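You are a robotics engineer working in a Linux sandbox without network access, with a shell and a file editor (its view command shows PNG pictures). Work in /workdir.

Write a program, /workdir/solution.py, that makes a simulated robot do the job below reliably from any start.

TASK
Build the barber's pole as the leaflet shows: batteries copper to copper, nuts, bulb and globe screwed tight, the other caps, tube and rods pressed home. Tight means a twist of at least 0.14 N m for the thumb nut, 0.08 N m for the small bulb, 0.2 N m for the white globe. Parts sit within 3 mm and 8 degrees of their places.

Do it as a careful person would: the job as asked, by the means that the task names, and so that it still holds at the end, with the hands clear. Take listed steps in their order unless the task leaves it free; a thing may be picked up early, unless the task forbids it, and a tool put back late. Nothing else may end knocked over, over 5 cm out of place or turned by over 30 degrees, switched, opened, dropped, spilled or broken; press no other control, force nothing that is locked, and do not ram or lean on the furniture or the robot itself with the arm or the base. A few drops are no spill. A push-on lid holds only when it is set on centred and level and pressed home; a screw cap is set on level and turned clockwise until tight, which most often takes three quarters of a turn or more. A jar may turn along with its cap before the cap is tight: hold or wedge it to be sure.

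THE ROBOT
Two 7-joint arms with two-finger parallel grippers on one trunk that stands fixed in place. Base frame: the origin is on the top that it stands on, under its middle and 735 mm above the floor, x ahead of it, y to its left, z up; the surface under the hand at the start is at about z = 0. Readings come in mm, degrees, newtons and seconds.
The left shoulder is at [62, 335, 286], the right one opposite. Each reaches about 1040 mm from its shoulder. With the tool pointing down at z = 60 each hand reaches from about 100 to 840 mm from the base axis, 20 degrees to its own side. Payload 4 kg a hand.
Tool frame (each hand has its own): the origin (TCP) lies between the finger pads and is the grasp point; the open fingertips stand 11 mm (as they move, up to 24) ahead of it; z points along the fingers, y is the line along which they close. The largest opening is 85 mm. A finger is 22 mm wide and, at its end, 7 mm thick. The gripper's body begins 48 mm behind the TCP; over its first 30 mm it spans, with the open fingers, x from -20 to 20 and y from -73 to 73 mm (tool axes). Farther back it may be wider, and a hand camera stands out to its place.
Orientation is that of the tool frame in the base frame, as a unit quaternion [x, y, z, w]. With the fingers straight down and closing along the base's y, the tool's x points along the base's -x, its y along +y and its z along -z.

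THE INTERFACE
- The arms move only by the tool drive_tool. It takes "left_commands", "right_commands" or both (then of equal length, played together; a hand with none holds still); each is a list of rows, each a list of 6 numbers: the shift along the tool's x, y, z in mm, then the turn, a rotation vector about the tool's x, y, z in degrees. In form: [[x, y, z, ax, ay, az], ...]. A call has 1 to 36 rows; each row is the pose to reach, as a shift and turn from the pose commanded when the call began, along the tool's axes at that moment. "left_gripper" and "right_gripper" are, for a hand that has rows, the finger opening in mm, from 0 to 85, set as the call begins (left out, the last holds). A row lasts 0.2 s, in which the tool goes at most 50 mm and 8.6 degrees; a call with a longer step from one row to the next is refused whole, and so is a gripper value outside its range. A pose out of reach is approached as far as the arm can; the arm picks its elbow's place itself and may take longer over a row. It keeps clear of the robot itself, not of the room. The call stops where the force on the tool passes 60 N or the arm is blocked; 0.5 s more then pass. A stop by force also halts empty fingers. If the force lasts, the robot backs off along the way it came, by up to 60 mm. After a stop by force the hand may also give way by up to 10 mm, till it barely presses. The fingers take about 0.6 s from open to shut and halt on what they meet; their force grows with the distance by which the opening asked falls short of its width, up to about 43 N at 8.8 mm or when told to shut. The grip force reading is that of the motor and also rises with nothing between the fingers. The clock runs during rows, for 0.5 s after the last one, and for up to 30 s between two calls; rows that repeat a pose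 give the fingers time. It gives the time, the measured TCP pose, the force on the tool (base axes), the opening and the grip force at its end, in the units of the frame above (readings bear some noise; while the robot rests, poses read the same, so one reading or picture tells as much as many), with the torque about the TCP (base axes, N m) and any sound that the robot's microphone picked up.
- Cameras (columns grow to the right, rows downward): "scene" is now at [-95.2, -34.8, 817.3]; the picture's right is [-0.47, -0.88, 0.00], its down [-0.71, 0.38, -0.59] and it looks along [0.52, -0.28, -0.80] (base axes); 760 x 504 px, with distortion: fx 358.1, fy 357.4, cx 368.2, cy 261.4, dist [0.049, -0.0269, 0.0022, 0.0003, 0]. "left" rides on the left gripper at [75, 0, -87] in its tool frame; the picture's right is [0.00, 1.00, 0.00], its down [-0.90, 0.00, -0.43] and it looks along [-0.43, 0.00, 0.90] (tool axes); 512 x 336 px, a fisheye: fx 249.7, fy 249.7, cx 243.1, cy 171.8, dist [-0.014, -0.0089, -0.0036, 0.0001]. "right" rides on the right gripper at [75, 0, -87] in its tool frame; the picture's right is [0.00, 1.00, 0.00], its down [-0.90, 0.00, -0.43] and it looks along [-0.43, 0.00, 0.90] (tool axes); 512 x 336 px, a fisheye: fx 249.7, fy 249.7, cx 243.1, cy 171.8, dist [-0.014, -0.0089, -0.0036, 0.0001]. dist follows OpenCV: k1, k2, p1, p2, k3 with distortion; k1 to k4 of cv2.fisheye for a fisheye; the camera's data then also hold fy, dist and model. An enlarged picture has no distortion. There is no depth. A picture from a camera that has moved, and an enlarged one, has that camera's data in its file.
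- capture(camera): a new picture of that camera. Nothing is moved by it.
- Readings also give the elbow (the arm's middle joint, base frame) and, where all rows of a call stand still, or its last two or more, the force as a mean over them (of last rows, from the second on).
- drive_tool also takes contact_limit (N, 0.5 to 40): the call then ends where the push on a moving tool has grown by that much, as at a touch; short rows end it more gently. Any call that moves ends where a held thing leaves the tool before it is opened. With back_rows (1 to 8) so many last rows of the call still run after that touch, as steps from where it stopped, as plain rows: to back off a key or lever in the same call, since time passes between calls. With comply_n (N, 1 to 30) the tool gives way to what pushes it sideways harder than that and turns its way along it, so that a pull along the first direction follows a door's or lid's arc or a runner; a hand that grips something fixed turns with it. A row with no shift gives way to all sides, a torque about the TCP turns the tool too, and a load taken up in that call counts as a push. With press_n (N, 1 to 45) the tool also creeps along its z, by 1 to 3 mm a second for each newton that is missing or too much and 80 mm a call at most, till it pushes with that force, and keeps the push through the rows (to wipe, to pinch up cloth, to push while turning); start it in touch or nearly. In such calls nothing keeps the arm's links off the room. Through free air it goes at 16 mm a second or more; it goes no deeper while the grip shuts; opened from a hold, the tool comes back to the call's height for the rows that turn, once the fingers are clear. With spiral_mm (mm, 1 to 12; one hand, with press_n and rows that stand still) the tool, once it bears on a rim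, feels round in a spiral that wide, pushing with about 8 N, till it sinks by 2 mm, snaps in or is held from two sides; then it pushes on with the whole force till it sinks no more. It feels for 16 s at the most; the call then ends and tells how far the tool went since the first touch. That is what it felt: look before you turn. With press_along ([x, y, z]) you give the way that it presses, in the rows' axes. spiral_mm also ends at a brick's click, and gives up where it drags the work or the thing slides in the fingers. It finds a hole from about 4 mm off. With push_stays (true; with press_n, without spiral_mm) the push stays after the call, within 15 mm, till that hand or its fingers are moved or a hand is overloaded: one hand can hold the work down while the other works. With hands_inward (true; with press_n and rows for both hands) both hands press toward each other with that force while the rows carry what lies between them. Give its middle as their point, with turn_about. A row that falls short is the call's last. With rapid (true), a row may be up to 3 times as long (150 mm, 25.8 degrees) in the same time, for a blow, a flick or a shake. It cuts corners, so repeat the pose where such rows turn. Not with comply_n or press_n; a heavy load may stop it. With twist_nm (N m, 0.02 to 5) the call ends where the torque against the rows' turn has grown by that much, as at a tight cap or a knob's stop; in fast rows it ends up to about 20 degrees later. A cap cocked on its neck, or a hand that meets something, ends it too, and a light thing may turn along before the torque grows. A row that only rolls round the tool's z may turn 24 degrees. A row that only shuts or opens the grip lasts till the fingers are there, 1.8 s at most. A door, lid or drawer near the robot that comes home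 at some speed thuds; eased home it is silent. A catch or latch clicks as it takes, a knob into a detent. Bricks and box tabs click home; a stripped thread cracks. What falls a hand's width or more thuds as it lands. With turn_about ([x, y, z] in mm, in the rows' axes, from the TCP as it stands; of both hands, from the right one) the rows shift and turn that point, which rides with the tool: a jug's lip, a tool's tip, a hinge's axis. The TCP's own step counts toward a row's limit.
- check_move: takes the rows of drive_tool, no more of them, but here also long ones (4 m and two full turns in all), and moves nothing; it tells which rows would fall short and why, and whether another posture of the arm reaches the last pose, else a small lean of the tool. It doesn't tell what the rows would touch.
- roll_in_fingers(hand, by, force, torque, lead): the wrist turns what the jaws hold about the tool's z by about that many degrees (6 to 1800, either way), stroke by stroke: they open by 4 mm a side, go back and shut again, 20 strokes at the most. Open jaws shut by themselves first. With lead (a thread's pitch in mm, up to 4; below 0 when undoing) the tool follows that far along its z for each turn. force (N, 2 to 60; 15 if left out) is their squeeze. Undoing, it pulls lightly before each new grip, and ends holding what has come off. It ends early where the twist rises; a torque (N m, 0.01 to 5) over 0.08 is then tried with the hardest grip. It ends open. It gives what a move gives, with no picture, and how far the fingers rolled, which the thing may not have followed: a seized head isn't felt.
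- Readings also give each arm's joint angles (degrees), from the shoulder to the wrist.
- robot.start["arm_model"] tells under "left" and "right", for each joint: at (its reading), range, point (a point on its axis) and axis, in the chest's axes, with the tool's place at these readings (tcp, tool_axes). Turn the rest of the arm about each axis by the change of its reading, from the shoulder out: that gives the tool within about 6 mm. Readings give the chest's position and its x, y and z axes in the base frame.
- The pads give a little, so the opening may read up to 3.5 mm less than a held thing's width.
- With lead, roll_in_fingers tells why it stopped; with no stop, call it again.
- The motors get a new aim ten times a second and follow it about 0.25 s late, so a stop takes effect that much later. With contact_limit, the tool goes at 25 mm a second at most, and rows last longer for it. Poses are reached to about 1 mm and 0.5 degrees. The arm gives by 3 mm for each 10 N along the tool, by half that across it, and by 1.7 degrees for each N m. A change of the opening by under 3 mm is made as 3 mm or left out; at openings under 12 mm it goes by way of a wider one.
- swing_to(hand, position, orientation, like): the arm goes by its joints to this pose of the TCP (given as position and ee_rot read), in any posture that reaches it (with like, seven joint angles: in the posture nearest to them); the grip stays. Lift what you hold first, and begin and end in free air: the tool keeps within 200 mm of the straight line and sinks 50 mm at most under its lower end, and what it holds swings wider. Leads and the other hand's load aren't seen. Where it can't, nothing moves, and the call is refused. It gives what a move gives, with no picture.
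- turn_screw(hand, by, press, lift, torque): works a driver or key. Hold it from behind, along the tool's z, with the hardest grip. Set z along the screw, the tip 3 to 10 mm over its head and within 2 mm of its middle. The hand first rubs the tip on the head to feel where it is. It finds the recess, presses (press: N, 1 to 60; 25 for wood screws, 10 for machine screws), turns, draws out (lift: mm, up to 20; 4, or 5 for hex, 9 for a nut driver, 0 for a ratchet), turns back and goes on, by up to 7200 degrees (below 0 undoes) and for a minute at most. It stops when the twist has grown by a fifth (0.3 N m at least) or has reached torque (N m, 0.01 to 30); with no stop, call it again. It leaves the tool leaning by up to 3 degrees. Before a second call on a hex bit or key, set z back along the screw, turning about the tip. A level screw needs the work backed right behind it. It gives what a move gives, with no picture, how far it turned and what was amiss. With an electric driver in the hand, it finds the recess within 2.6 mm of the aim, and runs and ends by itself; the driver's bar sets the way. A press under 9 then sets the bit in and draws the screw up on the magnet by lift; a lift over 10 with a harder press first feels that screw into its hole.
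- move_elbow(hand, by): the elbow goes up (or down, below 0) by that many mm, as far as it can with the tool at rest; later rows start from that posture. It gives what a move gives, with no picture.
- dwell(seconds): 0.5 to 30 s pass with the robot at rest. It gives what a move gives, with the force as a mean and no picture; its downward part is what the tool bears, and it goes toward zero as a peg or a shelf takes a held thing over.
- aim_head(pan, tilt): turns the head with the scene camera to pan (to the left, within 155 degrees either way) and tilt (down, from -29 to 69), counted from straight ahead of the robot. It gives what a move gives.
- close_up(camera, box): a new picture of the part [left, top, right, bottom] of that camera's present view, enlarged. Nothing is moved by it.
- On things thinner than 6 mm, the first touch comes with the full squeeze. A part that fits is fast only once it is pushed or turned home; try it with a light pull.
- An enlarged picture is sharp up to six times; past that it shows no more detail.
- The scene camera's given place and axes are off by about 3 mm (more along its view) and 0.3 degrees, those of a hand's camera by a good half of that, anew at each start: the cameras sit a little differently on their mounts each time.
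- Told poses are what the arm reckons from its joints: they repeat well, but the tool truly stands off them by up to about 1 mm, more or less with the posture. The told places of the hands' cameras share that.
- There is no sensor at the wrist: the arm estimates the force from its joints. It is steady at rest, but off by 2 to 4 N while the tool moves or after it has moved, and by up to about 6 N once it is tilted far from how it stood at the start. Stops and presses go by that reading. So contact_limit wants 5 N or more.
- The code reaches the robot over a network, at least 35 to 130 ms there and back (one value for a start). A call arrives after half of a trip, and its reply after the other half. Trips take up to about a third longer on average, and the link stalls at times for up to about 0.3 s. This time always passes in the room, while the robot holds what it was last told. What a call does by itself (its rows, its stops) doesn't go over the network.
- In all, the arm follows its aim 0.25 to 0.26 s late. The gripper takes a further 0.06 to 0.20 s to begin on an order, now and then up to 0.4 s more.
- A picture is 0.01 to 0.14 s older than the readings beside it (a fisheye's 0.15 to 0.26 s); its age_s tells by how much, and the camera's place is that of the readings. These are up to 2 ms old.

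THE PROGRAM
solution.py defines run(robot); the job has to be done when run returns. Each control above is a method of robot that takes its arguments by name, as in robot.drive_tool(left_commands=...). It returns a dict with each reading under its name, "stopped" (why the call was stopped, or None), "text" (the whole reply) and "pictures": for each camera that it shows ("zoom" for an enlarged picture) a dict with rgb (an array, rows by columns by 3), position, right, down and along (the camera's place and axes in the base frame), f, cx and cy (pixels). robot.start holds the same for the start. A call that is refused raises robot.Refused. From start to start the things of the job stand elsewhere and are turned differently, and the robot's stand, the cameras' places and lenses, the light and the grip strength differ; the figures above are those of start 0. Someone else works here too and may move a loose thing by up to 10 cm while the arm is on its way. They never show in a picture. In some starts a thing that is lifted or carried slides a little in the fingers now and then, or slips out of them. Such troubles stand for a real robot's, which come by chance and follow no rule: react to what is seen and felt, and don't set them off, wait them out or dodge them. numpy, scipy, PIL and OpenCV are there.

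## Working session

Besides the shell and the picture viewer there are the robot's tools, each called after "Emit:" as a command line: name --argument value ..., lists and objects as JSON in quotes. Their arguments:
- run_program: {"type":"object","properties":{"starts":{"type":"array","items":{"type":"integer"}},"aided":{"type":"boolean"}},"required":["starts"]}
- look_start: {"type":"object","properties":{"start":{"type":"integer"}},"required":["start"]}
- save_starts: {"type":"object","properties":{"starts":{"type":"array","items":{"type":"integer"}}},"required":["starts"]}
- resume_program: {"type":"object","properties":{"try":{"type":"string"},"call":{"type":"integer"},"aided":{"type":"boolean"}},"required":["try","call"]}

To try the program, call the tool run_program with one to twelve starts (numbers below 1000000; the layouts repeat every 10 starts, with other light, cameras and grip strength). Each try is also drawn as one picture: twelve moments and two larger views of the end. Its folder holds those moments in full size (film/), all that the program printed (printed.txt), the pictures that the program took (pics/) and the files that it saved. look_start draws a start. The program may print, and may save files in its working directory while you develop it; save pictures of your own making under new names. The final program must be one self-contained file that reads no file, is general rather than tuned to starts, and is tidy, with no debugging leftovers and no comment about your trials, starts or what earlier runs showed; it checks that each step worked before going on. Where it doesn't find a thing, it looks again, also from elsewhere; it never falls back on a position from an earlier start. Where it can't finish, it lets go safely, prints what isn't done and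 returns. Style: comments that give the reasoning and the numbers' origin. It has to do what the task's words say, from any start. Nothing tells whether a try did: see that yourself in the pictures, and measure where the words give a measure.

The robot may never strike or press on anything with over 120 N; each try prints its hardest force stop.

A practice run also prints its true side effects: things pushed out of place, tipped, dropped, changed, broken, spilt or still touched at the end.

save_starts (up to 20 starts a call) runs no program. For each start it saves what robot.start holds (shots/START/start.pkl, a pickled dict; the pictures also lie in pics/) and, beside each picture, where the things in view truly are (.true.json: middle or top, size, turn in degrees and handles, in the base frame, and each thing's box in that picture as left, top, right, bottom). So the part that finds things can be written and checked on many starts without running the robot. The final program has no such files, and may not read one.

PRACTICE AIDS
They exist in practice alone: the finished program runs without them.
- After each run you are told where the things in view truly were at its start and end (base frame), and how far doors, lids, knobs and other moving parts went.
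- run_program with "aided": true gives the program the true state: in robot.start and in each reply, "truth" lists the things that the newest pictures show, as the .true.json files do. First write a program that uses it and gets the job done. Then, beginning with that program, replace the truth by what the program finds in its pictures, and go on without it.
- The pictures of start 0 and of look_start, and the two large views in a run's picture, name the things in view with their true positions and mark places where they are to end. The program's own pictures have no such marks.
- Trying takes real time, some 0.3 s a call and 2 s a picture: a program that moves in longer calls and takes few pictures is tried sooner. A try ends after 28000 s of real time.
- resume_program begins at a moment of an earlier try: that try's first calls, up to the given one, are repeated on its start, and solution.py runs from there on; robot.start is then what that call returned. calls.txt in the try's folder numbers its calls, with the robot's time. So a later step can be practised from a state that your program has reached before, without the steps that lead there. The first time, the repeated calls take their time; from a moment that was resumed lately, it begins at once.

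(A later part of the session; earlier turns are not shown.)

```bash
cd /workdir; cat src/e_vision.py src/f_eyes.py
```

```text
# ----------------------------------------------------------------------------- seeing

# Colours as ranges of: brightness, red over green, blue over green.  All are logarithms,
# counted from the table's wood in the same picture, which takes out exposure and tint.
COLOURS = {
    "wood": ((-0.45, 0.35), (-0.08, 0.10), (-0.14, 0.10)),
    "dark": ((-9.0, -0.25), (-0.50, -0.05), (0.15, 0.75)),
    "hole": ((-9.0, -0.25), (-9.0, 9.0), (-9.0, 9.0)),
    "white": ((0.12, 9.0), (-0.45, -0.10), (0.13, 0.70)),
    "grey": ((-0.9, 9.0), (-0.55, -0.07), (0.13, 0.80)),
    "steel": ((-0.8, 9.0), (-0.40, 0.0), (0.09, 0.60)),
    "glass": ((-0.5, 0.4), (-0.30, 0.03), (0.02, 0.50)),
    "red": ((-9.0, 0.30), (0.18, 9.0), (0.15, 9.0)),
    "blue": ((-9.0, 0.35), (-9.0, -0.28), (0.55, 9.0)),
    "copper": ((-1.2, 0.55), (0.13, 1.0), (-1.2, 0.10)),
    "brass": ((-0.9, 9.0), (-0.30, 0.22), (-9.0, -0.13)),
    "yellow": ((0.15, 9.0), (-0.35, -0.09), (-0.45, 0.13)),
    "gleam": ((0.2, 9.0), (-0.35, -0.08), (-0.45, 0.27)),
}


def sample(image, uv):
    uv = np.asarray(uv, np.float32)
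    flat = uv.reshape(-1, uv.shape[-2], 2)
    values = cv2.remap(image, flat[..., 0], flat[..., 1], cv2.INTER_LINEAR, borderMode=cv2.BORDER_REPLICATE)
    return values.reshape(uv.shape[:-1] + image.shape[2:])


class View:
    """An enlarged picture, and where it was taken from."""

    def __init__(self, picture, tool, mount, opening):
        self.camera = tool @ mount
        self.focal, self.centre = picture["f"], np.array([picture["cx"], picture["cy"]])
        self.size = np.array(picture["rgb"].shape[1::-1])
        self.tool, self.opening = tool, opening
        self.rgb = picture["rgb"]
        rgb = cv2.GaussianBlur(picture["rgb"].astype(np.float32), (0, 0), 0.8)
        logs = np.log(rgb + 4)
        tones = np.dstack([logs[..., 1], logs[..., 0] - logs[..., 1], logs[..., 2] - logs[..., 1]])
        wood = tones[(abs(tones[..., 1] - 0.26) < 0.13) & (abs(tones[..., 2] + 0.44) < 0.16) & (logs[..., 1] > 4.2)]
        # With no table in the picture, take the wood as it usually comes out.
        self.tones = tones - (np.median(wood, axis=0) if len(wood) > 8000 else np.float32([4.95, 0.25, -0.41]))
        self.shades = np.log(rgb + 40)      # even grain in light and dark places
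        around = cv2.GaussianBlur(rgb, (0, 0), 6) + 40      # a logarithm would push edges to their dark side
        self.slopes = [cv2.Sobel(rgb, -1, *order, ksize=3) / 8 / around for order in ((1, 0), (0, 1))]

    @property
    def eye(self):
        return self.camera[:3, 3]

    def project(self, points, camera=None):
        local = carry(inv(self.camera if camera is None else camera), points)
        return self.centre + self.focal * local[..., :2] / np.maximum(local[..., 2:], 1)

    def holds(self, uv):
        return np.all((uv > 3) & (uv < self.size - 4), axis=-1)

    def pixel(self, point):
        """The size of a pixel at this point."""
        return carry(inv(self.camera), point)[2] / self.focal

    def fingers(self, frame):
        """The two fingers as blocks in the given frame: 22 mm wide, and thick toward their roots."""
        tool = inv(frame) @ self.tool
        return [Block((-12, self.opening / 2 + 0.6, -60), (12, self.opening / 2 + 16, tip_reach(self.opening) + 1),
                      tool @ turn(z=side)) for side in (0, 180)]

    def is_colour(self, names, uv):
        """How surely these pixels have one of the named colours (0 to 1)."""
        tones = sample(self.tones, uv)
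        inside = [np.minimum(tones - low, high - tones).min(axis=-1)
                  for low, high in (np.float32(COLOURS[name]).T for name in names.split())]
        return np.clip(np.max(inside, axis=0) / 0.08 + 0.5, 0, 1)

    def scan(self, points, directions, reach):
        """Looks across each expected edge, in half pixels up to reach to either side.  Gives the
        points' pixels, the directions across, the steps, and how steep and how clear an edge is there."""
        uv = self.project(points)
        along = self.project(points + 0.1 * directions) - uv
        along /= np.linalg.norm(along, axis=1)[:, None] + 1e-9
        across = along[:, ::-1] * [1, -1]
        steps = np.arange(-math.ceil(reach) - 0.5, math.ceil(reach) + 0.6, 0.5)
        line = uv[:, None] + across[:, None] * steps[:, None]
        gx, gy = (sample(slope, line) for slope in self.slopes)
        steep, askew = (np.linalg.norm(gx * d[:, None, :1] + gy * d[:, None, 1:], axis=2)
                        for d in np.float32([across, along]))
        edge = np.maximum(steep - 1.5 * askew, 0) * self.holds(line)
        edge[:, [0, -1]] = 0
        edge[:, 1:-1] *= (steep[:, 1:-1] >= steep[:, :-2]) & (steep[:, 1:-1] > steep[:, 2:])
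        return uv, across, steps, steep, edge ** 2 / (edge ** 2 + FAINT ** 2)

    def trace(self, points, directions, reach):
        """The nearest clear edge to each expected one: its pixel, the direction across it, and
        how clear it is (0 to 1)."""
        uv, across, steps, steep, clear = self.scan(points, directions, reach)
        best = np.argmax((clear * steep ** 0.25 * np.exp(-(steps / reach) ** 2))[:, 1:-1], axis=1) + 1
        row = np.arange(len(uv))
        a, b, c = (steep[row, best + k] for k in (-1, 0, 1))
        offset = steps[best] + 0.25 * np.clip((a - c) / np.minimum(a - 2 * b + c, -1e-9), -1, 1)
        return uv + across * offset[:, None], across, clear[row, best]


FAINT = 0.012       # change of shade per pixel at which an edge counts half: twice the grain


def moving(x=0.0, y=0.0, z=0.0, ax=0.0, ay=0.0, az=0.0):
    return shift(x, y, z) @ turn(ax, ay, az)


def misses(view, points, traced, camera=None):
    """How many pixels the points lie off their traced edges, weighted by how clear those are."""
    uv, across, clear = traced
    return np.sum((view.project(points, camera) - uv) * across, axis=1) * clear


def consensus(evidence, gains):
    """The motion, each of its shares from -1 to 1, that brings most points onto edges.  evidence
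    has a row of cells for each point; gains tell by how many cells a full share moves the point.
    The range is halved again and again, and the most promising boxes are kept."""
    rows, middle = np.arange(len(evidence)), evidence.shape[1] // 2
    corners = np.array(list(itertools.product((-1, 1), repeat=gains.shape[1])), np.float32)
    boxes, half, slack = np.zeros_like(corners[:1]), 1.0, 1
    while slack:
        half /= 2
        boxes = (boxes[:, None] + half * corners).reshape(-1, gains.shape[1])
        slack = int(half * np.median(abs(gains).sum(axis=1)))
        cells = np.clip(boxes @ np.float32(gains.T) + middle + 0.5, 0, 2 * middle).astype(int)
        promise = cv2.dilate(evidence, np.ones((1, 2 * slack + 1), np.uint8))[rows, cells].sum(axis=1)
        boxes = boxes[np.argsort(-promise)[:2400 // len(corners)]]
    return boxes[0]


def fit(view, bodies, pose, frame=None, screens=(), **free):
    """Moves the bodies from pose till their edges lie on the picture's.  free tells how far they
    may go along and about each axis of the frame (their own, if none is given), as in x=2, az=5.
    Returns the pose and the share of the edges that the picture bears out."""
    frame = pose if frame is None else frame
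    inward, limits = inv(frame) @ pose, np.array(list(free.values()), float)

    def moved(shares):
        return frame @ moving(**dict(zip(free, shares * limits))) @ inward

    def edges(at):
        points, directions = seen_edges(bodies, carry(inv(at), view.eye), max(4 * pixel, 0.8),
                                        list(screens) + view.fingers(at))
        return points, directions @ at[:3, :3].T

    pixel = view.pixel(carry(pose, bodies[0].middle))
    blur = max(0.8, 0.25 / pixel)       # in pixels: the shapes are right to about 0.25 mm
    points, directions = edges(pose)
    uv = view.project(carry(pose, points))
    if view.holds(uv).sum() < 12:
        return pose, 0.0
    flows = np.array([(view.project(carry(moved(step), points)) - view.project(carry(moved(-step), points))) / 2
                      for step in np.eye(len(free))])
    _, across, _, _, clear = view.scan(carry(pose, points), directions, np.linalg.norm(flows, axis=2).sum(axis=0).max() + 3)
    evidence = np.minimum(cv2.GaussianBlur(np.float32(clear), (0, 1), 2 * blur) * 5 * blur, 1)
    shares = consensus(evidence, 2 * (flows * across).sum(axis=2).T)

    points, directions = edges(moved(shares))
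    if len(points) < 12:
        return pose, 0.0
    for span in (2.5 * blur, 2 * blur):
        traced = view.trace(carry(moved(shares), points), directions, span)
        shares = least_squares(lambda s: np.r_[misses(view, carry(moved(s), points), traced), 0.3 * (s - shares) * limits],
                               np.float64(shares), loss="soft_l1", f_scale=0.6 * blur, max_nfev=5).x
    uv = view.project(carry(moved(shares), points))
    found, _, clear = view.trace(carry(moved(shares), points), directions, 2.5 * blur)
    borne = np.sum(clear * np.exp(-0.5 * (np.linalg.norm(found - uv, axis=1) / (1.3 * blur)) ** 2))
    return moved(shares), float(borne / max(view.holds(uv).sum(), 0.7 * len(points)))


def colour_match(view, part, pose):
    """How well the worst of the part's coloured patches shows at this pose (0 to 1)."""
    return min((float(view.is_colour(name, view.project(carry(pose, points))).mean())
                for name, points in part.patches), default=1.0)


def rough_places(view, part, centre, radius, count, rest):
    """Likely poses of a standing part near centre, best first.  The picture is laid flat at the
    height of the part's outline, and the outline and its colours are slid over it."""
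    level = part.level - part.rest + rest
    cell = max(view.pixel([*centre, level]), radius / 200, 0.5)
    rim = math.ceil((part.radius + 14) / cell)       # room for the patches of wood round it
    ticks = np.arange(-math.ceil(radius / cell) - rim, math.ceil(radius / cell) + rim + 1) * cell
    x, y = np.meshgrid(centre[0] + ticks, centre[1] + ticks)
    uv = view.project(np.dstack([x, y, np.full_like(x, level)]))
    inside = view.holds(uv)
    flat = sample(cv2.GaussianBlur(view.shades, (0, 0), 0.4 * cell / view.pixel([*centre, level])), uv)
    gx, gy = (cv2.Sobel(flat, -1, *order, ksize=3) / 8 for order in ((1, 0), (0, 1)))
    # Twice the edges' angle, so that light-to-dark and dark-to-light count alike.
    weight = cv2.erode(np.float32(inside), None) / ((gx * gx + gy * gy).sum(axis=2) + (1.5 * FAINT) ** 2)
    layers = {name: view.is_colour(name, uv) * inside for name, _ in part.patches}
    layers.update(cos=(gx * gx - gy * gy).sum(axis=2) * weight, sin=2 * (gx * gy).sum(axis=2) * weight)
    layers = {name: cv2.GaussianBlur(np.float32(layer), (0, 0), 0.7) for name, layer in layers.items()}

    def gather(name, points, weights):
        kernel = np.zeros((2 * rim + 1, 2 * rim + 1), np.float32)
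        cells = np.round(points[:, :2] / cell).astype(int) + rim
        np.add.at(kernel, (cells[:, 1], cells[:, 0]), weights / len(points))
        return cv2.matchTemplate(layers[name], kernel, cv2.TM_CCORR)

    points, directions = part.outline
    yaws = [0] if part.round else np.arange(0, part.period, 6)
    scores = []
    for yaw in yaws:
        angle = 2 * (np.arctan2(directions[:, 1], directions[:, 0]) + math.radians(yaw + 90))
        turned = carry(turn(z=yaw), points)
        score = gather("cos", turned, np.cos(angle)) + gather("sin", turned, np.sin(angle))
        for name, patch in part.patches:
            score = score * (0.2 + 0.8 * gather(name, carry(turn(z=yaw), patch), 1))
        scores.append(score)
    best, places = np.max(scores, axis=0), []
    for _ in range(count):
        row, column = np.unravel_index(np.argmax(best), best.shape)
        if best[row, column] < 0.08:
            break
        yaw = yaws[np.argmax([score[row, column] for score in scores])]
        places.append(upright(x[0, column + rim], y[row + rim, 0], rest, yaw))
        cv2.circle(best, (int(column), int(row)), int(max(0.6 * part.radius, 8) / cell), 0, -1)
    return places


def best_yaw(view, part, pose):
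    """Turns a round part till what stands on it lies on edges in the picture."""
    pixel = view.pixel(pose[:3, 3])
    points, directions = seen_edges(part.bodies[1:], np.array([0, 0, view.eye[2] - pose[2, 3]]), 3)
    tries = [pose @ turn(z=yaw) for yaw in np.arange(0, part.period, 1.5)]
    return max(tries, key=lambda T: view.trace(carry(T, points), directions @ T[:3, :3].T, 1 / pixel)[2].sum())


def search(view, part, centre, radius, count=4, rest=None):
    """Where the part may stand within radius of centre: (score from 0 to 1, pose), best first."""
    found = []
    for pose in rough_places(view, part, centre, radius, count, part.rest if rest is None else rest):
        if part.round:
            pose, score = fit(view, part.bodies[:1], pose, x=2.5, y=2.5)
        if part.round and part.period:
            pose = best_yaw(view, part, pose)
        if part.period:
            pose, score = fit(view, part.bodies, pose, x=2 if part.round else 4, y=2 if part.round else 4, az=3 if part.round else 7)
        found.append((score * (0.25 + 0.75 * colour_match(view, part, pose)), pose))
    return sorted(found, key=lambda entry: -entry[0])


def fit_mount(views, bodies, pose):
    """Where the camera truly sits on the hand, and where the bodies stand, from views all round.
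    A view is good to 0.2 mm sideways, 0.5 mm in depth and 0.07 degrees, and the camera sits
    within about 1.3 mm and 0.17 degrees of its place on each axis."""
    def unpack(values):
        return CAMERA @ moving(*values[:6]), pose @ upright(*values[6:8], 0, values[8])

    def residuals(values):
        mount, placed = unpack(values)
        offs = [inv(placed) @ tool @ mount @ local for tool, local in seen]
        return np.r_[np.ravel([[*T[:3, 3] / (0.2, 0.2, 0.5), yaw_of(T) / 0.07] for T in offs]), values[:3] / 1.3, values[3:6] / 0.17]

    values = np.zeros(9)
    for reach in (6, 1.5):
        (mount, placed), seen = unpack(values), []
        for view in views:
            view.camera = view.tool @ mount
            found, score = fit(view, bodies, placed, x=reach, y=reach, z=reach, az=reach / 3)
            if score > 0.3:
                seen.append((view.tool, inv(view.camera) @ found))
        if len(seen) < 0.7 * len(views):
            raise Trouble("the foot does not show well enough to measure the camera by")
        values = least_squares(residuals, values, loss="soft_l1", f_scale=2).x
        log(' mount fit', len(seen), 'rms %.2f' % np.sqrt(np.mean(residuals(values) ** 2)))
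    return unpack(values)

class Eyes:
    """The right hand's camera."""

    def __init__(self, arm):
        self.arm = arm
        self.lens = arm.robot.start["pictures"]["right"]
        self.mount = CAMERA     # its pose in the tool's frame
        self.offsets = []

    def picture(self, point, half):
        """An enlargement that shows half mm to either side of the point."""
        x, y, z = carry(inv(self.arm.pose @ CAMERA), point)
        # The fisheye's pixels go by the angle from its axis; its distortion is too small to matter here.
        aside = math.hypot(x, y) + 1e-9
        u, v = np.array([self.lens["cx"], self.lens["cy"]]) + self.lens["f"] * math.atan2(aside, z) / aside * np.array([x, y])
        w = max(self.lens["f"] * math.atan2(half, math.hypot(aside, z)), 30)
        rows, columns = self.lens["rgb"].shape[:2]
        u, v = np.clip(u, w / 2, columns - w / 2), np.clip(v, w / 2, rows - w / 2)
        box = [max(u - w, 0), max(v - w, 0), min(u + w, columns - 1), min(v + w, rows - 1)]
        picture = self.arm.robot.close_up(camera="right", box=[int(round(edge)) for edge in box])["pictures"]["zoom"]
        return View(picture, self.tool_at(picture), self.mount, self.arm.opening)

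    def tool_at(self, picture):
        """The tool's pose at a picture.  The camera's told axes have a digit more than the tool's,
        but stand off them by a fixed turn in the base frame, which no error of its mount can stand
        for: the mean over all pictures takes that out."""
        tool = self.arm.pose
        axes = np.c_[picture["right"], picture["down"], picture["along"]] @ CAMERA[:3, :3].T
        self.offsets.append(Rotation.from_matrix(axes @ tool[:3, :3].T).as_rotvec(degrees=True))
        tool[:3, :3] = turn(*(self.offsets[-1] - np.mean(self.offsets, axis=0)))[:3, :3] @ tool[:3, :3]
        return tool
```

```bash
cd /workdir; cat src/g_room.py src/h_find.py
```

```text
# ----------------------------------------------------------------------------- keeping clear

class Thing:
    """One part of the kit and where it is.  In the hand, held is its pose in the tool's frame,
    and seen is that pose as the camera had it when the part was taken."""

    def __init__(self, part, pose):
        self.part, self.pose = part, pose
        self.seated = self.built = False        # let go in its place; found right there
        self.held = self.seen = None
        self.laid = yaw_of(pose)

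    def __str__(self):
        return "the " + self.part.name


# The robot's own column and the feet of its arms, measured in pictures.
OWN_BODY = np.vstack([body.surface(14) for body in (
    post(56, 0, 60), Block((-95, -33, 60), (73, 33, 110)), post(19, 0, 600).moved(shift(-5, 0, 100) @ turn(y=-7)),
    post(60, 0, 300, *SHOULDER[:2]), post(60, 0, 300, SHOULDER[0], -SHOULDER[1]))])


def hand_boxes(opening, free=0.0):
    """The hand in the tool's frame, as pairs of corners, measured in pictures of it.  What lies
    between the fingers counts as hand, but for the width that is left free."""
    half, tip = opening / 2, tip_reach(opening)
    fingers = [((-11, free / 2, -50), (11, half + 13, tip)), ((-17, free / 2, -50), (17, half + 36, tip - 35))]
    return fingers + [((x0, -y1, z0), (x1, -y0, z1)) for (x0, y0, z0), (x1, y1, z1) in fingers] + [
        ((-20, -half / 2 - 54, -110), (20, half / 2 + 54, -30)),                # the fingers' links
        ((-54, -44, -330), (44, 44, -70)),                                      # body and wrist
        ((40, -20, -125), (102, 20, -72)), ((40, -48, -190), (88, 48, -115))]   # camera


def clearance(poses, boxes, points):
    """The least gap between the points and the boxes of a tool that takes these poses, up to 40 mm."""
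    least = 40.0
    for pose in poses:
        x, y, z = np.float32(carry(inv(pose), points).T)
        for (x0, y0, z0), (x1, y1, z1) in boxes:
            near = (z < z1 + least) & (z > z0 - least) & (x < x1 + least) & (x > x0 - least)
            if near.any():
                beyond = [np.maximum(np.maximum(low - v[near], v[near] - high), 0)
                          for v, low, high in ((x, x0, x1), (y, y0, y1), (z, z0, z1))]
                least = min(least, math.sqrt(sum(b * b for b in beyond).min()))
    return least


def at_height(pose, z):
    """The tool moved along its own axis to this height."""
    return pose @ shift(z=(z - pose[2, 3]) / pose[2, 2])


def backed(pose, z):
    return at_height(pose, max(z, pose[2, 3]))


class Lost(Trouble):
    """The part has left the fingers."""


class Mover:
    """Takes the hand, and what it carries, about the table."""

    OVER_HOLDERS = 50.0     # the wooden holders are not looked for: the tallest is 34 mm high

    def __init__(self, robot):
        self.arm = Arm(robot)
        self.left = LeftArm(self.arm)
        self.things = []

    def built(self, part=None):
        return [thing for thing in self.things if thing.built and part in (None, thing.part)]

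    @property
    def carried(self):
        return next((thing for thing in self.things if thing.held is not None), None)

    def obstacles(self, *but):
        return np.vstack([OWN_BODY] + [carry(thing.pose, thing.part.cloud) for thing in self.things
                                       if thing.held is None and thing not in but])

    def gap(self, poses, opening, points):
        """The clearance of the hand and of what it carries."""
        least, thing = clearance(poses, hand_boxes(opening), points), self.carried
        if thing:
            least = min(least, clearance([pose @ thing.held for pose in poses], [thing.part.box], points))
        return least

    def after(self, stopped):
        """Keeps track of what is carried."""
        thing = self.carried
        if thing:
            thing.pose = self.arm.pose @ thing.held
            if self.arm.opening < HOLDS[thing.part].width - 5 or "left the tool" in (stopped or ""):
                thing.held = None
                raise Lost(f"{thing} slipped out of the fingers")
        return stopped

    def move(self, *goals, **options):
        """Goes through the goals, and once more to the last if the arm has ended beside it."""
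        for way in (goals, goals[-1:]):
            stopped = self.after(self.arm.go(*way, **options))
            if stopped and "contact_limit" not in options:
                raise Trouble("the arm was stopped: " + stopped)
            if stopped or np.linalg.norm((goals[-1] - self.arm.pose)[:3, 3]) < 4:
                return stopped
            log('SHORT', (self.arm.pose - goals[-1])[:3, 3].round(1), snd(self.arm))
        raise Trouble("the arm fell short of its goal")

    def route(self, corners, goal, opening, points, dearest):
        """Cuts the level way through the corners into stretches, and raises each till it has 16 mm
        to everything (less near its ends, if those have less).  Returns what it costs by length and
        height, and its poses; nothing, if it costs more than dearest."""
        stations, bends, lowest = corners[:1], [], corners[0][2, 3]
        for corner in corners[1:]:
            stations = stations + line(stations[-1], corner, 40)
            bends.append(len(stations) - 1)
        first, last = (self.gap([pose], opening, points) - 0.5 for pose in (self.arm.aim, goal))
        heights, cost = [], 0.0
        for here, there in zip(stations, stations[1:]):
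            enough = min(16, max(first, 10) + apart(here, stations[0]) / 4, max(last, 3) + apart(there, stations[-1]) / 4)
            for z in lowest + np.arange(0, 400, 15):
                price = (apart(here, there) + 1) * (z - lowest + 100)
                if cost + price > dearest:
                    return None
                stretch = line(at_height(here, z), at_height(there, z), 14)
                if reachable(stretch[-1], 0) and self.gap(stretch, opening, points) >= enough:
                    break
            else:
                return None
            heights.append(z)
            cost += price
        if self.carried:        # one hill only
            heights = np.minimum(np.maximum.accumulate(heights), np.maximum.accumulate(heights[::-1])[::-1])
        else:
            heights = [max(heights)] * len(heights)
        return cost, [at_height(station, z) for k, (station, before, beyond)
                      in enumerate(zip(stations, [None, *heights], [*heights, None])) if before != beyond or k in bends
                      for z in dict.fromkeys((before, beyond)) if z is not None]

    def travel(self, goal, grip=None):
        """Back along the tool, across, and in.  A part is carried low, and round what is tall rather
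        than over it, so that it has no far way to fall."""
        self.arm.lift_elbow()
        start, points, thing = self.arm.aim, self.obstacles(), self.carried
        opening = max(self.arm.opening, grip or 0)
        lowest = self.OVER_HOLDERS + (carry(thing.held, thing.part.cloud)[:, 2].max() if thing else tip_reach(opening))
        if not thing or apart(start, goal) < 30:
            lowest = max(lowest, min(start[2, 3], goal[2, 3]))
        first, last = at_height(start, lowest), at_height(goal, lowest)
        best = self.route([first, last], goal, opening, points, math.inf)
        if not best or thing and max(pose[2, 3] for pose in best[1]) > max(start[2, 3], goal[2, 3]) + 60:
            for end, azimuth in itertools.product([last] if best else [last, first], range(0, 360, 45)):
                beside = shift(*carry(turn(z=azimuth), [110, 0, 0])) @ end
                if reachable(beside):
                    best = self.route([first, beside, last], goal, opening, points, best[0] if best else math.inf) or best
        if not best:
            raise Trouble("the hand finds no free way")
        way = best[1]
        if way[0][2, 3] < start[2, 3] and not thing:
            way[0] = start      # an empty hand comes down on a slope
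        if way[0][2, 3] > start[2, 3] + 5 and grip:
            self.move(way.pop(0))
        log('  travel', int(start[2, 3]), [int(T[2, 3]) for T in way], int(goal[2, 3]))
        self.move(*way, goal, grip=grip, settle=True)
        jl(self.arm)


# ----------------------------------------------------------------------------- finding things

def nearest(pose, part, yaw):
    """Of the poses in which the part looks as it does in this one, that nearest to the yaw."""
    return pose @ turn(z=yaw - yaw_of(pose) - wrap(yaw - yaw_of(pose), part.period)) if part.period else pose


class Finder(Mover):
    """Finds the parts with the right hand's camera."""

    # Two arcs round the shoulder (radius, bearing, the tool's lean) cover all that the arm reaches
    # of the table: from 540 mm up, a picture shows 270 mm to either side.
    SURVEY = [(560, bearing, 25.5) for bearing in (-20, 5, 30, 55, 80)] + [(325, bearing, 12) for bearing in (80, 45, 10)]

    def __init__(self, robot):
        super().__init__(robot)
        self.eyes = Eyes(self.arm)

    def survey_pose(self, radius, azimuth, lean):
        return camera_at(np.r_[SHOULDER[:2], 0] + carry(turn(z=azimuth), [radius, 0, 540]), azimuth + 180, lean)

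    def survey(self, turned):
        views = []
        for radius, azimuth, lean in self.SURVEY:
            self.travel(self.survey_pose(radius, azimuth + turned, lean), grip=85)
            views.append(self.eyes.picture(carry(self.arm.pose @ CAMERA, [0, 0, 500]), 266))
        return views

    def standing(self, part, pose):
        """The known things that would be in the way of this part."""
        return [thing for thing in self.things if apart(pose, thing.pose) < 0.75 * (part.radius + thing.part.radius)]

    def sightings(self, views, parts):
        """(score, part, pose), best first.  What a second picture bears out counts for more."""
        found = []
        for part in set(parts):
            seen = [(score, pose, view) for view in views for score, pose in
                    search(view, part, view.eye[:2], 0.6 * (view.eye[2] - part.level) + 10, KIT[part] + 2)]
            for score, pose, view in seen:
                second = max((s for s, other, where in seen if where is not view and apart(pose, other) < 7), default=0)
                found.append((score + 0.4 * second, part, pose))
        return sorted((entry for entry in found if entry[0] > 0.3), key=lambda entry: -entry[0])

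    def take_stock(self):
        """Finds the whole kit, in up to three rounds from different places."""
        wanted = [part for part, count in KIT.items() for _ in range(count)]
        for turned in (0, 12, -7):
            for score, part, pose in self.sightings(self.survey(turned), wanted):
                if part in wanted and not self.standing(part, pose):
                    wanted.remove(part)
                    self.things.append(Thing(part, pose))
                    log('stock %.2f' % score, part.name, pose[:2, 3].round(), round(yaw_of(pose)))
            if not wanted:
                return
        raise Trouble("not found: " + ", ".join(part.name for part in wanted))

    def hover(self, point, distance, yaw):
        """Takes the camera straight over the point, at about this distance and yaw."""
        grip = 50 if self.arm.opening < 30 and not self.carried else None       # shut fingers block the view
        points = self.obstacles()
        options = sorted(itertools.product(range(0, 240, 30), (0, 12, -12, 25), range(-180, 180, 15)),
                         key=lambda option: option[0] + 2 * abs(option[1]) + abs(option[2]) / 2)
        for higher, lean, turned in options:
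            pose = camera_at(point + [0, 0, distance + higher], yaw + turned, lean)
            if reachable(pose) and self.gap([pose], grip or self.arm.opening, points) > 20:
                return self.travel(pose, grip=grip)
        raise Trouble("the camera cannot get over a place")

    def screens(self, frame, *but):
        """The bodies of what is built or carried, in the given frame.  The tube hides nothing."""
        return [body.moved(inv(frame) @ thing.pose) for thing in self.things
                if (thing.built or thing.held is not None) and thing.part is not TUBE and thing not in but
                for body in thing.part.bodies]

    def look_closely(self, part, pose, yaw):
        """The part's pose if it stands within 18 mm of this one, else None."""
        point = np.r_[pose[:2, 3], part.level]
        self.hover(point, 175 + part.radius, yaw)
        found = search(self.eyes.picture(point, part.radius + 22), part, pose[:2, 3], 18)
        log(' close look', part.name, [(round(s, 2), T[:2, 3].round(1).tolist(), round(yaw_of(T), 1)) for s, T in found[:2]])
        return found[0][1] if found and found[0][0] > 0.35 else None

    def places(self, thing, yaw):
        """Where to look for a thing: where it was, then round there, then all over the table."""
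        yield thing.pose
        for turned in (None, 0, 12):
            if turned is None:
                self.hover(np.r_[thing.pose[:2, 3], thing.part.level], 340, yaw)
                views = [self.eyes.picture(np.r_[thing.pose[:2, 3], thing.part.level], 170)]
            else:
                views = self.survey(turned)
            tried = [thing.pose]
            for score, part, pose in self.sightings(views, [thing.part]):
                if len(tried) < 4 and self.may_be(thing, pose) and all(apart(pose, T) > 18 for T in tried):
                    tried.append(pose)
                    yield pose

    def may_be(self, thing, pose):
        """Whether the place is free, or else has a thing that may have been taken for this one:
        from afar, a nut and the finial look much alike."""
        return all(other is thing or not other.built and other.part is not thing.part and abs(other.part.radius - thing.part.radius) < 3
                   for other in self.standing(thing.part, pose))

    def locate(self, thing, yaw):
        for place in self.places(thing, yaw):
            pose = self.look_closely(thing.part, place, yaw)
            if pose is not None and self.may_be(thing, pose):
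                for other in self.standing(thing.part, pose):
                    other.pose = upright(*thing.pose[:2, 3], other.part.rest)
                thing.pose = nearest(pose, thing.part, thing.laid)
                return
        raise Trouble(f"{thing} is nowhere to be seen")

    def calibrate(self, foot):
        """The camera sits some 2 mm and 0.2 degrees off its place on the hand, and the fits are
        tighter than that.  Looks from all round the foot show the error, two heights tell a shift
        from a tilt, and with the camera instead of the tool over the foot a turn shows too."""
        ahead = bearing(foot.pose @ DOWN) + 170
        self.locate(foot, ahead - 120)
        middle, points, views = carry(foot.pose, [0, 0, FLOOR_Z]), self.obstacles(), []
        for yaw, height, aside in ((-120, 120, 75), (-120, 120, 0), (-120, 240, 0), (-40, 120, 75), (0, 120, 0),
                                   (0, 240, 0), (40, 120, 75), (120, 120, 75), (120, 120, 0), (120, 240, 0)):
            pose = upright(*middle, ahead + yaw) @ shift(aside, 0, height) @ DOWN
            while self.gap([pose], self.arm.opening, points) < 20:
                pose = shift(z=15) @ pose
            self.travel(pose)
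            views.append(self.eyes.picture(middle, 110))
        self.eyes.mount, foot.pose = fit_mount(views, FOOT.bodies, foot.pose)
        log('mount', (inv(CAMERA)@self.eyes.mount)[:3, 3].round(2), rotvec(inv(CAMERA)@self.eyes.mount).round(2), foot.pose[:2, 3].round(2), round(yaw_of(foot.pose), 2))

    def base_of(self, seat):
        """The largest part of the work that shows from over the seat."""
        return (self.built(seat.support) if seat.support is COVER else self.built(PLATE) or self.built(COVER) or self.built(FOOT))[0]

    def sight(self, seat, yaw):
        """Measures the work from straight over the seat, as each step may nudge it: first the whole
        of it by its largest part, then the seat by its own marks.  Returns the seat's pose."""
        support, base = self.built(seat.support)[0], self.base_of(seat)
        top = max(thing.pose[2, 3] + thing.part.height for thing in self.built())
        for attempt in range(3):
            point = carry(support.pose @ seat.place, [0, 0, seat.rim])
            self.hover(point, max(190, top + 130 - point[2]) + 40 * attempt, yaw + 30 * attempt)
            eye, middle = (self.arm.pose @ CAMERA)[2, 3], carry(base.pose, [0, 0, base.part.level])
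            view = self.eyes.picture(middle, max(base.part.radius + 12, 0.36 * (eye - middle[2]) * (seat.part is PLATE)))
            pose, score = fit(view, base.part.bodies, base.pose, screens=self.screens(base.pose, base), x=5, y=5, az=4)
            log(' sight %.2f' % score, (pose - base.pose)[:2, 3].round(1), '%.1f' % wrap(yaw_of(pose) - yaw_of(base.pose)))
            if score < 0.2:
                pose = self.find_work(base, yaw)
            change = pose @ inv(base.pose)
            for thing in self.built():
                thing.pose = change @ thing.pose
            if score < 0.2:
                continue
            if not seat.marks:
                return support.pose @ seat.place
            screens = [] if seat.part is PLATE else self.screens(support.pose, support)
            at = support.pose @ seat.place
            pose, score = fit(view, seat.marks, support.pose, frame=at, screens=screens, x=3, y=3,
                              **({"az": 3} if seat.part in (COVER, PLATE) else {}))
            log(' marks %.2f' % score, (pose @ seat.place - at)[:2, 3].round(1), '%.1f' % wrap(yaw_of(pose) - yaw_of(at)))
            if score > 0.25:
                return pose @ seat.place
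        raise Trouble(f"the place of the {seat.part.name} does not show")

    def find_work(self, base, yaw):
        """The pose of the work's largest part, if someone has pushed the work aside."""
        point = carry(base.pose, [0, 0, base.part.level])
        self.hover(point, 400, yaw)
        found = search(self.eyes.picture(point, 200), base.part, point[:2], 130, rest=base.pose[2, 3])
        log(' find work', [(round(s, 2), T[:2, 3].round(1).tolist(), round(yaw_of(T), 1)) for s, T in found[:2]])
        return nearest(found[0][1], base.part, yaw_of(base.pose)) if found and found[0][0] > 0.2 else base.pose
```

```bash
cd /workdir; cat src/i_build.py
```

```text
# ----------------------------------------------------------------------------- building

# Where a part is tried, from its measured place: the tightest fit takes it from 0.7 mm off.
PECKS = [(radius * math.cos(a), radius * math.sin(a)) for radius, count in ((0, 1), (1.2, 6), (2.4, 10))
         for a in np.linspace(0, 2 * np.pi, count, endpoint=False)]


class Builder(Finder):
    """Takes each part and puts it in its place."""

    # ---- taking

    def plan(self, thing, goal):
        """The best pair of tool poses: one that takes the thing, and one that has it at the goal."""
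        part, hold = thing.part, HOLDS[thing.part]
        points, boxes = self.obstacles(thing), hand_boxes(hold.open, hold.width) + hand_boxes(hold.width, hold.width)
        anyway = range(0, 360, 10)
        goals = [goal @ turn(z=yaw) for yaw in anyway] if part.period == 0 else [goal]
        roll, best = wrist_roll(self.arm.aim), (math.inf, None, None)

        def cost(pose, rise):
            if not (reachable(pose) and reachable(shift(z=rise) @ pose)):
                return math.inf
            lowest = min(carry(pose, [[x, 0, tip_reach(hold.width)] for x in (-11, 11)])[:, 2])
            gap = clearance([pose, shift(z=26) @ pose], boxes, points[points[:, 2] > lowest - 1])
            return 100 / (gap + 0.1) ** 2 + 150 / (gap + 5) + (wrist_roll(pose) / 90) ** 2

        def blind(pose):        # the camera has to see a rod's lower end, so it stays outside the tube
            return part is ROD and pose[:2, 0] @ (goal - self.built(COVER)[0].pose)[:2, 3] < 0

        for lean in (0, 8, -8, 16, -16, 24, -24, 32, -32):
            if best[0] < 3 * abs(lean) or abs(lean) > 16 and goal[2, 3] > 205:      # there the left hand is near
                break
            # Leaning lowers one corner of the fingertips, which are 22 mm wide.
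            tips = shift(z=hold.tips + 11 * abs(math.sin(math.radians(lean))))
            tool = DOWN @ turn(y=lean) @ shift(x=-hold.aside, z=-tip_reach(hold.width))
            puts = None
            for grip in (tips @ turn(z=yaw) @ tool for yaw in hold.yaws or anyway):
                if puts is None or part.period:
                    puts = [(cost(at @ grip, 40), at @ grip) for at in goals if not blind(at @ grip)]
                taking, first = cost(thing.pose @ grip, 100), wrist_roll(thing.pose @ grip)
                for putting, put in puts:
                    total = taking + putting + 3 * abs(lean) + (abs(first - roll) + abs(wrist_roll(put) - first)) / 30
                    if total < best[0]:
                        best = total, thing.pose @ grip, put
        if best[0] > 400:
            raise Trouble(f"the hand cannot get at {thing}")
        log(' plan %.0f' % best[0], 'lean %.0f' % np.linalg.norm(tilt_and_yaw(best[1])[0]), 'rolls %.0f %.0f' % (wrist_roll(best[1]), wrist_roll(best[2])))
        return best[1:]

    def take(self, thing, goal):
        """Picks the thing up.  Returns the goal, turned as suits the grip if the part is round."""
        arm, part, hold = self.arm, thing.part, HOLDS[thing.part]
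        self.locate(thing, tilt_and_yaw(self.plan(thing, goal)[0])[1])
        grasp, put = self.plan(thing, goal)
        self.travel(backed(grasp, grasp[2, 3] + part.height - hold.tips + 18), grip=hold.open)
        view = self.eyes.picture(carry(thing.pose, [0, 0, part.level - part.rest]), min(part.radius + 16, 70))
        pose, score = fit(view, part.bodies, thing.pose, frame=level(arm.pose), y=2, z=4)
        log(' still there %.2f' % score, (pose - thing.pose)[:3, 3].round(1))
        if score < 0.3:
            raise Trouble(f"{thing} is no longer where it was")
        if self.move(grasp, step=8, contact_limit=8) and arm.pose[2, 3] > grasp[2, 3] + 2.5:
            raise Trouble(f"the fingers met something on their way down to {thing}")
        if abs(arm.fingers(hold.shut) - hold.width) > 3.5:
            log('NOHOLD', arm.opening, arm.now['right_gripper_force'], snd(arm))
            raise Trouble(f"the fingers did not get hold of {thing}")
        held = inv(arm.pose) @ thing.pose
        # The fingers bring the part's axis into the plane midway between them.
        x, y, z = carry(held, [0, 0, hold.tips + 8])
        thing.held = shift(x, 0, z) @ turn(x=math.degrees(math.atan(held[1, 2] / held[2, 2]))) @ shift(-x, -y, -z) @ held
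        goal = put @ inv(grasp) @ thing.pose
        thing.seen = self.in_hand(thing, thing.held, 4)[0]
        self.move(shift(z=hold.draw + 15) @ arm.aim, step=20)
        return goal

    def in_hand(self, thing, guess, reach):
        """The thing's pose in the tool's frame as the camera has it, and the fit's score.  Only
        sideways and up or down is it free: the camera cannot tell its distance as finely."""
        tool, part = self.arm.pose, thing.part
        bodies, height = (ROD_TOP, 160) if part is ROD else (part.bodies, HOLDS[part].tips + 8)
        view = self.eyes.picture(carry(tool @ guess, [0, 0, height]), min(part.radius + 16, 70) + reach - 4)
        pose, score = fit(view, bodies, tool @ guess, frame=level(tool), y=1.5, z=reach)
        log(' in hand %.2f' % score, (inv(tool) @ pose - thing.held)[:3, 3].round(1), 'w', self.arm.opening)
        return inv(tool) @ pose, score

    def mind_slide(self, thing):
        """Compares the thing in the hand with how it looked when taken, which cancels the errors of
        shape and camera; a change under 1.2 mm is noise."""
        seen, score = self.in_hand(thing, thing.seen, 9)
        x, _, z = (seen - thing.seen)[:3, 3]
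        if score > 0.35 and math.hypot(x, z) > 1.2:
            log(' SLID', round(x, 1), round(z, 1))
            thing.held, thing.seen = shift(x, 0, z) @ thing.held, seen

    # ---- putting

    def over(self, thing, goal):
        """How high the thing in the hand still stands over its goal."""
        return (self.arm.pose @ thing.held)[2, 3] - goal[2, 3]

    def steer(self, rod, seat, goal):
        """A rod pivots in the fingers, and half a degree puts its end beside the socket.  From
        14 mm up, its end shows well against the socket's dark bore.  Returns the socket's pose."""
        arm, grip = self.arm, HOLDS[ROD].tips + 12
        for _ in range(4):
            tool = arm.pose
            view = self.eyes.picture(carry(goal, [0, 0, seat.rim]), 25)
            pose = tool @ rod.held
            goal, clear = fit(view, [post(8.3, 0, 9.5, bore=5.2)], goal, x=4, y=4,
                              screens=[post(5.8, 0, 160).moved(inv(goal) @ pose)])
            # The near edge of the bore looks like the rod's end: search short of it first.
            tries = [fit(view, [post(5, 0, 6)], tool @ shift(x=x) @ rod.held, frame=tool, screens=[post(5.8, 5, 160)], x=reach, y=3)
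                     for x, reach in ((-2.5, 5.5), (6, 3))]
            end, score = tries[0] if tries[0][1] > 0.4 else max(tries, key=lambda entry: entry[1])
            x, y, _ = (inv(pose) @ end)[:3, 3]
            log(' steer %.2f %.2f' % (clear, score), (inv(tool) @ end - rod.held)[:2, 3].round(1), (end - goal)[:2, 3].round(1))
            if min(clear, score) < 0.25:
                raise Trouble("the rod's end or its socket does not show")
            rod.held = rod.held @ shift(z=grip) @ turn(math.degrees(y / grip), math.degrees(-x / grip)) @ shift(z=-grip)
            arm.aim = tool
            if apart(end, goal) < 2 and math.hypot(x, y) < 1.5:
                break
            self.move(shift(z=seat.rim + 14) @ goal @ inv(rod.held), settle=True)
        return goal

    def press(self, force, rows=6, **options):
        return self.after(self.arm.play([self.arm.aim] * rows, **self.arm.pushing(force), **options))

    def check_work(self, seat):
        """Looks past the part in the hand whether the work still stands where it was measured."""
        base = self.base_of(seat)
        view = self.eyes.picture(carry(base.pose, [0, 0, base.part.level]), base.part.radius + 12)
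        pose, score = fit(view, base.part.bodies, base.pose, screens=self.screens(base.pose, base), x=5, y=5)
        log(' work %.2f' % score, (pose - base.pose)[:2, 3].round(1))
        return pose, score

    def set_on(self, thing, seat, goal):
        """Brings the thing over its goal and lowers it till it bears there.  If it comes to stand on
        the rim, it feels its way in; where that would bend the work or shift the thing in the
        fingers, it is set down again in rings round the place instead.  Returns the goal."""
        self.mind_slide(thing)
        self.check_work(seat)
        for x, y in PECKS[:3 if seat.feels else 5 if thing.part is ROD else None]:
            if thing.part is ROD:
                if self.over(thing, goal) < seat.rim + 10:
                    self.move(shift(z=seat.rim + 14) @ goal @ inv(thing.held), step=15, settle=True)
                goal = self.steer(thing, seat, goal)
                x, y = x / 2, y / 2
            tool = goal @ shift(x, y) @ inv(thing.held)
            if self.over(thing, goal) > seat.clear + 8 > seat.rim + 8:
                self.move(shift(z=seat.clear + 5) @ tool, shift(z=seat.rim + 5) @ tool, step=5, contact_limit=8)
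            elif self.over(thing, goal) > seat.rim + 8:
                self.move(shift(z=seat.rim + 5) @ tool)
            else:
                self.move(shift(z=seat.rim + 4 - self.over(thing, goal)) @ self.arm.aim, shift(z=seat.rim + 4) @ tool)
            self.move(shift(z=seat.rests - 2.5) @ tool, step=2, contact_limit=6)
            rep(self.arm, thing.held, goal, 'touch')
            for _ in range(2 * seat.feels):
                if self.over(thing, goal) > seat.rests + 2.5:
                    self.press(10, rows=3, spiral_mm=4)
                    rep(self.arm, thing.held, goal, 'spiral')
            if self.over(thing, goal) < seat.rests + 2.5:
                return goal
            self.ease()
        raise Trouble(f"{thing} does not go into its place")

    def push_home(self, thing, goal):
        """Push fits take up to 24 N, and the force reads up to 6 N off."""
        arm, before = self.arm, self.arm.loose
        arm.loose += 1
        for force in (16, 24, 32):
            self.press(force)
            rep(arm, thing.held, goal, 'press%d' % force)
            if not arm.loose or arm.loose <= before and force > 20:
                return
        if self.over(thing, goal) > 0.5:
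            arm.loose = before
            raise Trouble(f"{thing} does not snap in")

    def ease(self):
        """After a push the arm's aim lies deeper than the tool, by some 0.4 mm for each newton."""
        for _ in range(2):
            if self.arm.force[2] > 6:
                self.arm.play([shift(z=0.4 * (self.arm.force[2] - 1)) @ self.arm.aim])
                self.arm.aim = self.arm.pose

    def let_go(self, thing):
        self.ease()
        rep(self.arm, thing.held, thing.pose, 'eased')
        thing.pose, thing.held = self.arm.pose @ thing.held, None
        self.arm.fingers(HOLDS[thing.part].width + 9)

    def press_on(self, spot, yaw):
        """Pushes down on a spot with the end of one of the shut fingers."""
        arm, before = self.arm, self.arm.loose
        tool = upright(*spot, yaw) @ DOWN @ shift(0, 3.5, -tip_reach(0))
        self.travel(shift(z=12) @ tool, grip=0)
        self.move(shift(z=-3) @ tool, step=3, contact_limit=6)
        rep(arm, inv(tool), np.eye(4), 'on')
        for force in (18, 26):
            if arm.loose >= before:
                self.press(force, rows=4)
                rep(arm, inv(tool), np.eye(4), 'again%d' % force)
        self.move(shift(z=25) @ tool, step=10)

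    def mend(self):
        """Presses home what has popped: each rod by its tip, and the tube through the plate."""
        plate = self.built(PLATE)[0].pose
        spots = [(side, 46 + 5 * bool(self.built(GLOBE)), 19) for side in range(45, 360, 90)] + [(side, 51, 12) for side in (0, 180)]
        for side, radius, z in spots * 2:
            if self.arm.loose:
                spot, yaw = carry(plate @ turn(z=side), [radius, 0, z]), yaw_of(plate) + side
                self.press_on(spot, min(yaw, yaw + 180, key=lambda yaw: abs(wrist_roll(upright(*spot, yaw) @ DOWN))))

    def free_rolls(self, tool, thing):
        """The widest range of the wrist's roll in which the hand touches nothing round this pose."""
        hold, points = HOLDS[thing.part], self.obstacles(thing)
        points = points[points[:, 2] > tool[2, 3] - tip_reach(hold.width)]
        boxes, rolls = hand_boxes(hold.width + 9, hold.width), range(-140, 141, 10)
        clear = [clearance([tool @ turn(z=wrist_roll(tool) - roll)], boxes, points) > 4 for roll in rolls]
        runs = [[roll for roll, _ in run] for free, run in itertools.groupby(zip(rolls, clear), lambda pair: pair[1]) if free]
        widest = max(runs, key=len, default=[0])
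        if len(widest) < 5:
            raise Trouble(f"there is no room to turn {thing}")
        return widest[0], widest[-1]

    def around(self, thing, height):
        """Sets the open hand upright round a thing that stands this high over its goal."""
        hold = HOLDS[thing.part]
        tool = upright(*thing.pose[:3, 3]) @ shift(z=hold.tips + height) @ DOWN @ shift(z=-tip_reach(hold.width))
        self.move(tool @ turn(z=wrist_roll(tool) - wrist_roll(self.arm.aim)), grip=hold.width + 9)

    def tighten_nut(self, nut, seat, afresh):
        """Turns a nut down from where it rests on its thread, till it is tight."""
        arm, hold = self.arm, HOLDS[NUT]
        pitch, turns, twist = seat.thread
        self.around(nut, seat.rests * afresh)
        tool = arm.pose
        low, high = self.free_rolls(tool, nut)
        log(' rolls', low, high)
        if afresh:      # long strokes with a hard grip are quick
            quick = (turns - 0.3) * 360
            strokes = math.ceil(quick / (high - low))
            for _ in range(strokes):
                arm.roll(wrist_roll(arm.pose) - (low + high + quick / strokes) / 2, grip=hold.width + 9)
                arm.roll(quick / strokes, grip=hold.shut, pitch=pitch)
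            rep(arm, inv(tool) @ nut.pose, nut.pose, 'turned')
        arm.roll(wrist_roll(arm.pose) - min(high, (low + high) / 2 + 60), grip=hold.width + 9)
        for _ in range(4):
            stopped = arm.call("roll_in_fingers", hand="right", by=330, force=12, torque=twist, lead=pitch)
            rep(arm, inv(tool) @ nut.pose, nut.pose, 'roll t%.0f' % arm.now['clock'])
            # A rub can raise the twist once.  Tight is what then hardly turns on, but for the give of the pads.
            if stopped and "torque" in stopped and arm.now["fingers rolled"] < 25:
                return
        raise Trouble(f"{nut} does not come tight")

    def centre(self, thing):
        """Brings the open hand onto the plate's axis.  The rods spring out of their sockets if
        the plate is pushed aside by 1.1 mm, and the arm goes to 0.5 mm only by chance."""
        arm, plate = self.arm, self.built(PLATE)[0]
        for _ in range(4):
            view = self.eyes.picture(carry(plate.pose, [0, 0, 20]), 62)
            screens = self.screens(plate.pose, plate) + [body.moved(inv(plate.pose) @ shift(z=4) @ thing.pose) for body in thing.part.bodies]
            pose, score = fit(view, PLATE.bodies, plate.pose, screens=screens, x=2.5, y=2.5, z=1.5, az=3)
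            x, y = (pose - arm.pose)[:2, 3]
            log('  centre %.2f' % score, '%.2f %.2f' % (x, y), (pose - plate.pose)[:3, 3].round(2), '%.1f' % wrap(yaw_of(pose) - yaw_of(plate.pose)))
            if score < 0.25 or math.hypot(x, y) < 0.5:
                return
            arm.play([shift(0.7 * x, 0.7 * y) @ arm.aim] * 4)

    @contextlib.contextmanager
    def steadied(self):
        """The left hand pinches the plate's rim between two rods.  Flat on flat, it takes the plate
        as it stands; and it comes 1 mm low, so that it bears down on the rods rather than pulls."""
        left, plate = self.left, self.built(PLATE)[0]

        def stations(side, skew):
            rim = carry(plate.pose @ turn(z=side), [48, 0, 8.5])
            heading = wrap(yaw_of(plate.pose) + side + 180 + skew)
            return [left.station_at(rim, heading, tip_reach(5) - depth) for depth in (11, -16)]

        def room(side, skew):       # to the elbow's full bend, and from the wrist to the robot's column
            wrists = [(station[1], carry(left.pose_at(station), [0, 0, -WRIST_BACK])) for station in stations(side, skew)]
            return min(min(reach - 235, 420 - reach, wrist[0] - 40, 40) for reach, wrist in wrists) - abs(skew) / 2

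        pinch, ready = stations(*max(itertools.product(range(0, 360, 90), range(-24, 25, 3)), key=lambda way: room(*way)))
        beside = ready + (12, 0, 0, 27)
        log(' steady', pinch.round(), ready.round())
        try:
            if left.go(beside, left_gripper=26) or left.go(ready, step=20, contact_limit=10) or left.go(pinch, step=5, contact_limit=8):
                raise Trouble("the left hand was stopped on its way to the plate")
            lt(self.arm, 'at pinch', left.pose_at(pinch))
            left.fingers(0)
            lt(self.arm, 'pinched', left.pose_at(pinch))
            yield
        finally:
            lt(self.arm, 'held', left.pose_at(pinch))
            left.fingers(26)
            lt(self.arm, 'opened', left.pose_at(pinch))
            for station, step in ((ready, 10), (beside, 30), (left.PARKED, 40)):
                left.go(station, step)

    def tighten_on_top(self, thing, seat, afresh):
        """Runs a thing on the pole's top down with a light grip.  The rest goes in small steps with
        a firm one, since in a long stroke the tool wanders by a millimetre, and the globe's twist
        grows by 0.08 N m a degree.  The lamp holder turns along at 0.06 N m; pressed onto the
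        plate with 15 N, it holds up to 0.2 N m."""
        arm, hold, bulb = self.arm, HOLDS[thing.part], thing.part is BULB
        pitch, turns, twist = seat.thread
        self.around(thing, seat.rests * afresh)
        quick = turns * 360 - 18
        strokes = math.ceil(quick / 250) * afresh
        for _ in range(strokes):
            arm.roll(wrist_roll(arm.pose) - quick / strokes / 2, grip=hold.width + 9)
            self.centre(thing)
            arm.roll(quick / strokes, grip=hold.width - (2.8 if bulb else 4.5), pitch=pitch)
            top(arm, 'stroke')
        for _ in range(4):
            arm.roll(wrist_roll(arm.pose) - 30, grip=hold.width + 9)
            idle = np.mean([arm.nudge(1) for _ in range(8)])
            self.centre(thing)
            arm.fingers(hold.width - 10)
            if bulb:
                self.press(15, rows=3)
                arm.play([arm.aim @ turn(z=angle) for angle in range(5, 46, 5)], **arm.pushing(15))
            felt = []
            while len(felt) < (10 if bulb else 45) and (len(felt) < 3 or np.mean(felt[-3:]) < twist):
                felt.append((arm.nudge(3, **arm.pushing(15)) if bulb else arm.nudge(1)) - idle)
            top(arm, 'idle %.2f felt %s' % (idle, np.round(felt[-8:], 2)) + str(len(felt)))
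            self.ease()
            arm.fingers(hold.width + 9)
            if np.mean(felt[-3:]) >= twist:
                return
        raise Trouble(f"{thing} does not come tight")

    def inspect(self, thing):
        """Draws back, and looks whether the thing sits at its goal."""
        arm, part, goal = self.arm, thing.part, thing.pose
        self.move(backed(arm.aim, goal[2, 3] + part.height + 45), settle=True)
        view = self.eyes.picture(carry(goal, [0, 0, max(part.height - 20, part.height / 2)]), part.radius + 20)
        pose, score = fit(view, part.bodies, goal, frame=level(arm.pose), screens=self.screens(goal, thing), y=2, z=9)
        log(' inspect %.2f' % score, (pose - goal)[:3, 3].round(1), tru(arm, rep.name, goal), arm.loose)

    def fetch(self, thing, seat):
        """Measures the seat and brings the thing over it.  Returns its goal."""
        if self.carried:
            yaw = yaw_of(thing.pose)
            goal = self.sight(seat, tilt_and_yaw(self.arm.aim)[1])
            goal = nearest(goal, thing.part, yaw) if thing.part.period else upright(*goal[:3, 3], yaw)
        else:
            rough = nearest(self.built(seat.support)[0].pose @ seat.place, thing.part, thing.laid)
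            goal = self.sight(seat, tilt_and_yaw(self.plan(thing, rough)[1])[1])
            goal = self.take(thing, nearest(goal, thing.part, thing.laid))
        self.travel(shift(z=seat.clear + 14) @ goal @ inv(thing.held))
        return goal

    def mount(self, thing, seat):
        afresh = not thing.seated
        goal = self.fetch(thing, seat) if afresh else thing.pose
        with self.steadied() if seat.on_top else contextlib.nullcontext():
            if afresh:
                goal = self.set_on(thing, seat, goal)
                if seat.snaps:
                    self.push_home(thing, goal)
                self.let_go(thing)
                thing.pose, thing.seated = goal, True
            if seat.thread:
                (self.tighten_on_top if seat.on_top else self.tighten_nut)(thing, seat, afresh)
        self.inspect(thing)
        thing.built = True
        if self.built(PLATE):
            self.mend()

    def step(self, seat):
        thing = next(thing for thing in self.things if thing.part is seat.part and not thing.built)
        rep.name = NAMES[thing.part]
        for attempt in range(3):
            if self.arm.now["clock"] > 1900 or attempt and thing.seated: break
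            log('==', SEATS.index(seat), thing, '#%d t%.0f' % (self.arm.robot.n, self.arm.now['clock']))
            try:
                return self.mount(thing, seat)
            except Trouble as trouble:
                log('TROUBLE', trouble, thing.pose[:3, 3].round(), tru(self.arm, rep.name, thing.pose))
                print(trouble)
                self.ease()
                if not self.carried:
                    self.arm.fingers(HOLDS[thing.part].open + 6)
                    if not thing.seated:
                        thing.pose = upright(*thing.pose[:2, 3], thing.part.rest, yaw_of(thing.pose))
                self.arm.go(shift(z=seat.clear + 15 if self.carried else 40) @ self.arm.aim, step=20)
        raise Trouble(f"{thing} could not be put in its place")

    def get_ready(self):
        arm = self.arm
        self.left.set_out()
        arm.go(backed(arm.aim, 400))
        arm.swing(self.survey_pose(*self.SURVEY[0]))
        self.take_stock()
        foot, cover = (next(thing for thing in self.things if thing.part is part) for part in (FOOT, COVER))
        foot.laid, foot.built = cover.laid, True        # the foot is the same both ways round
        self.calibrate(foot)
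```

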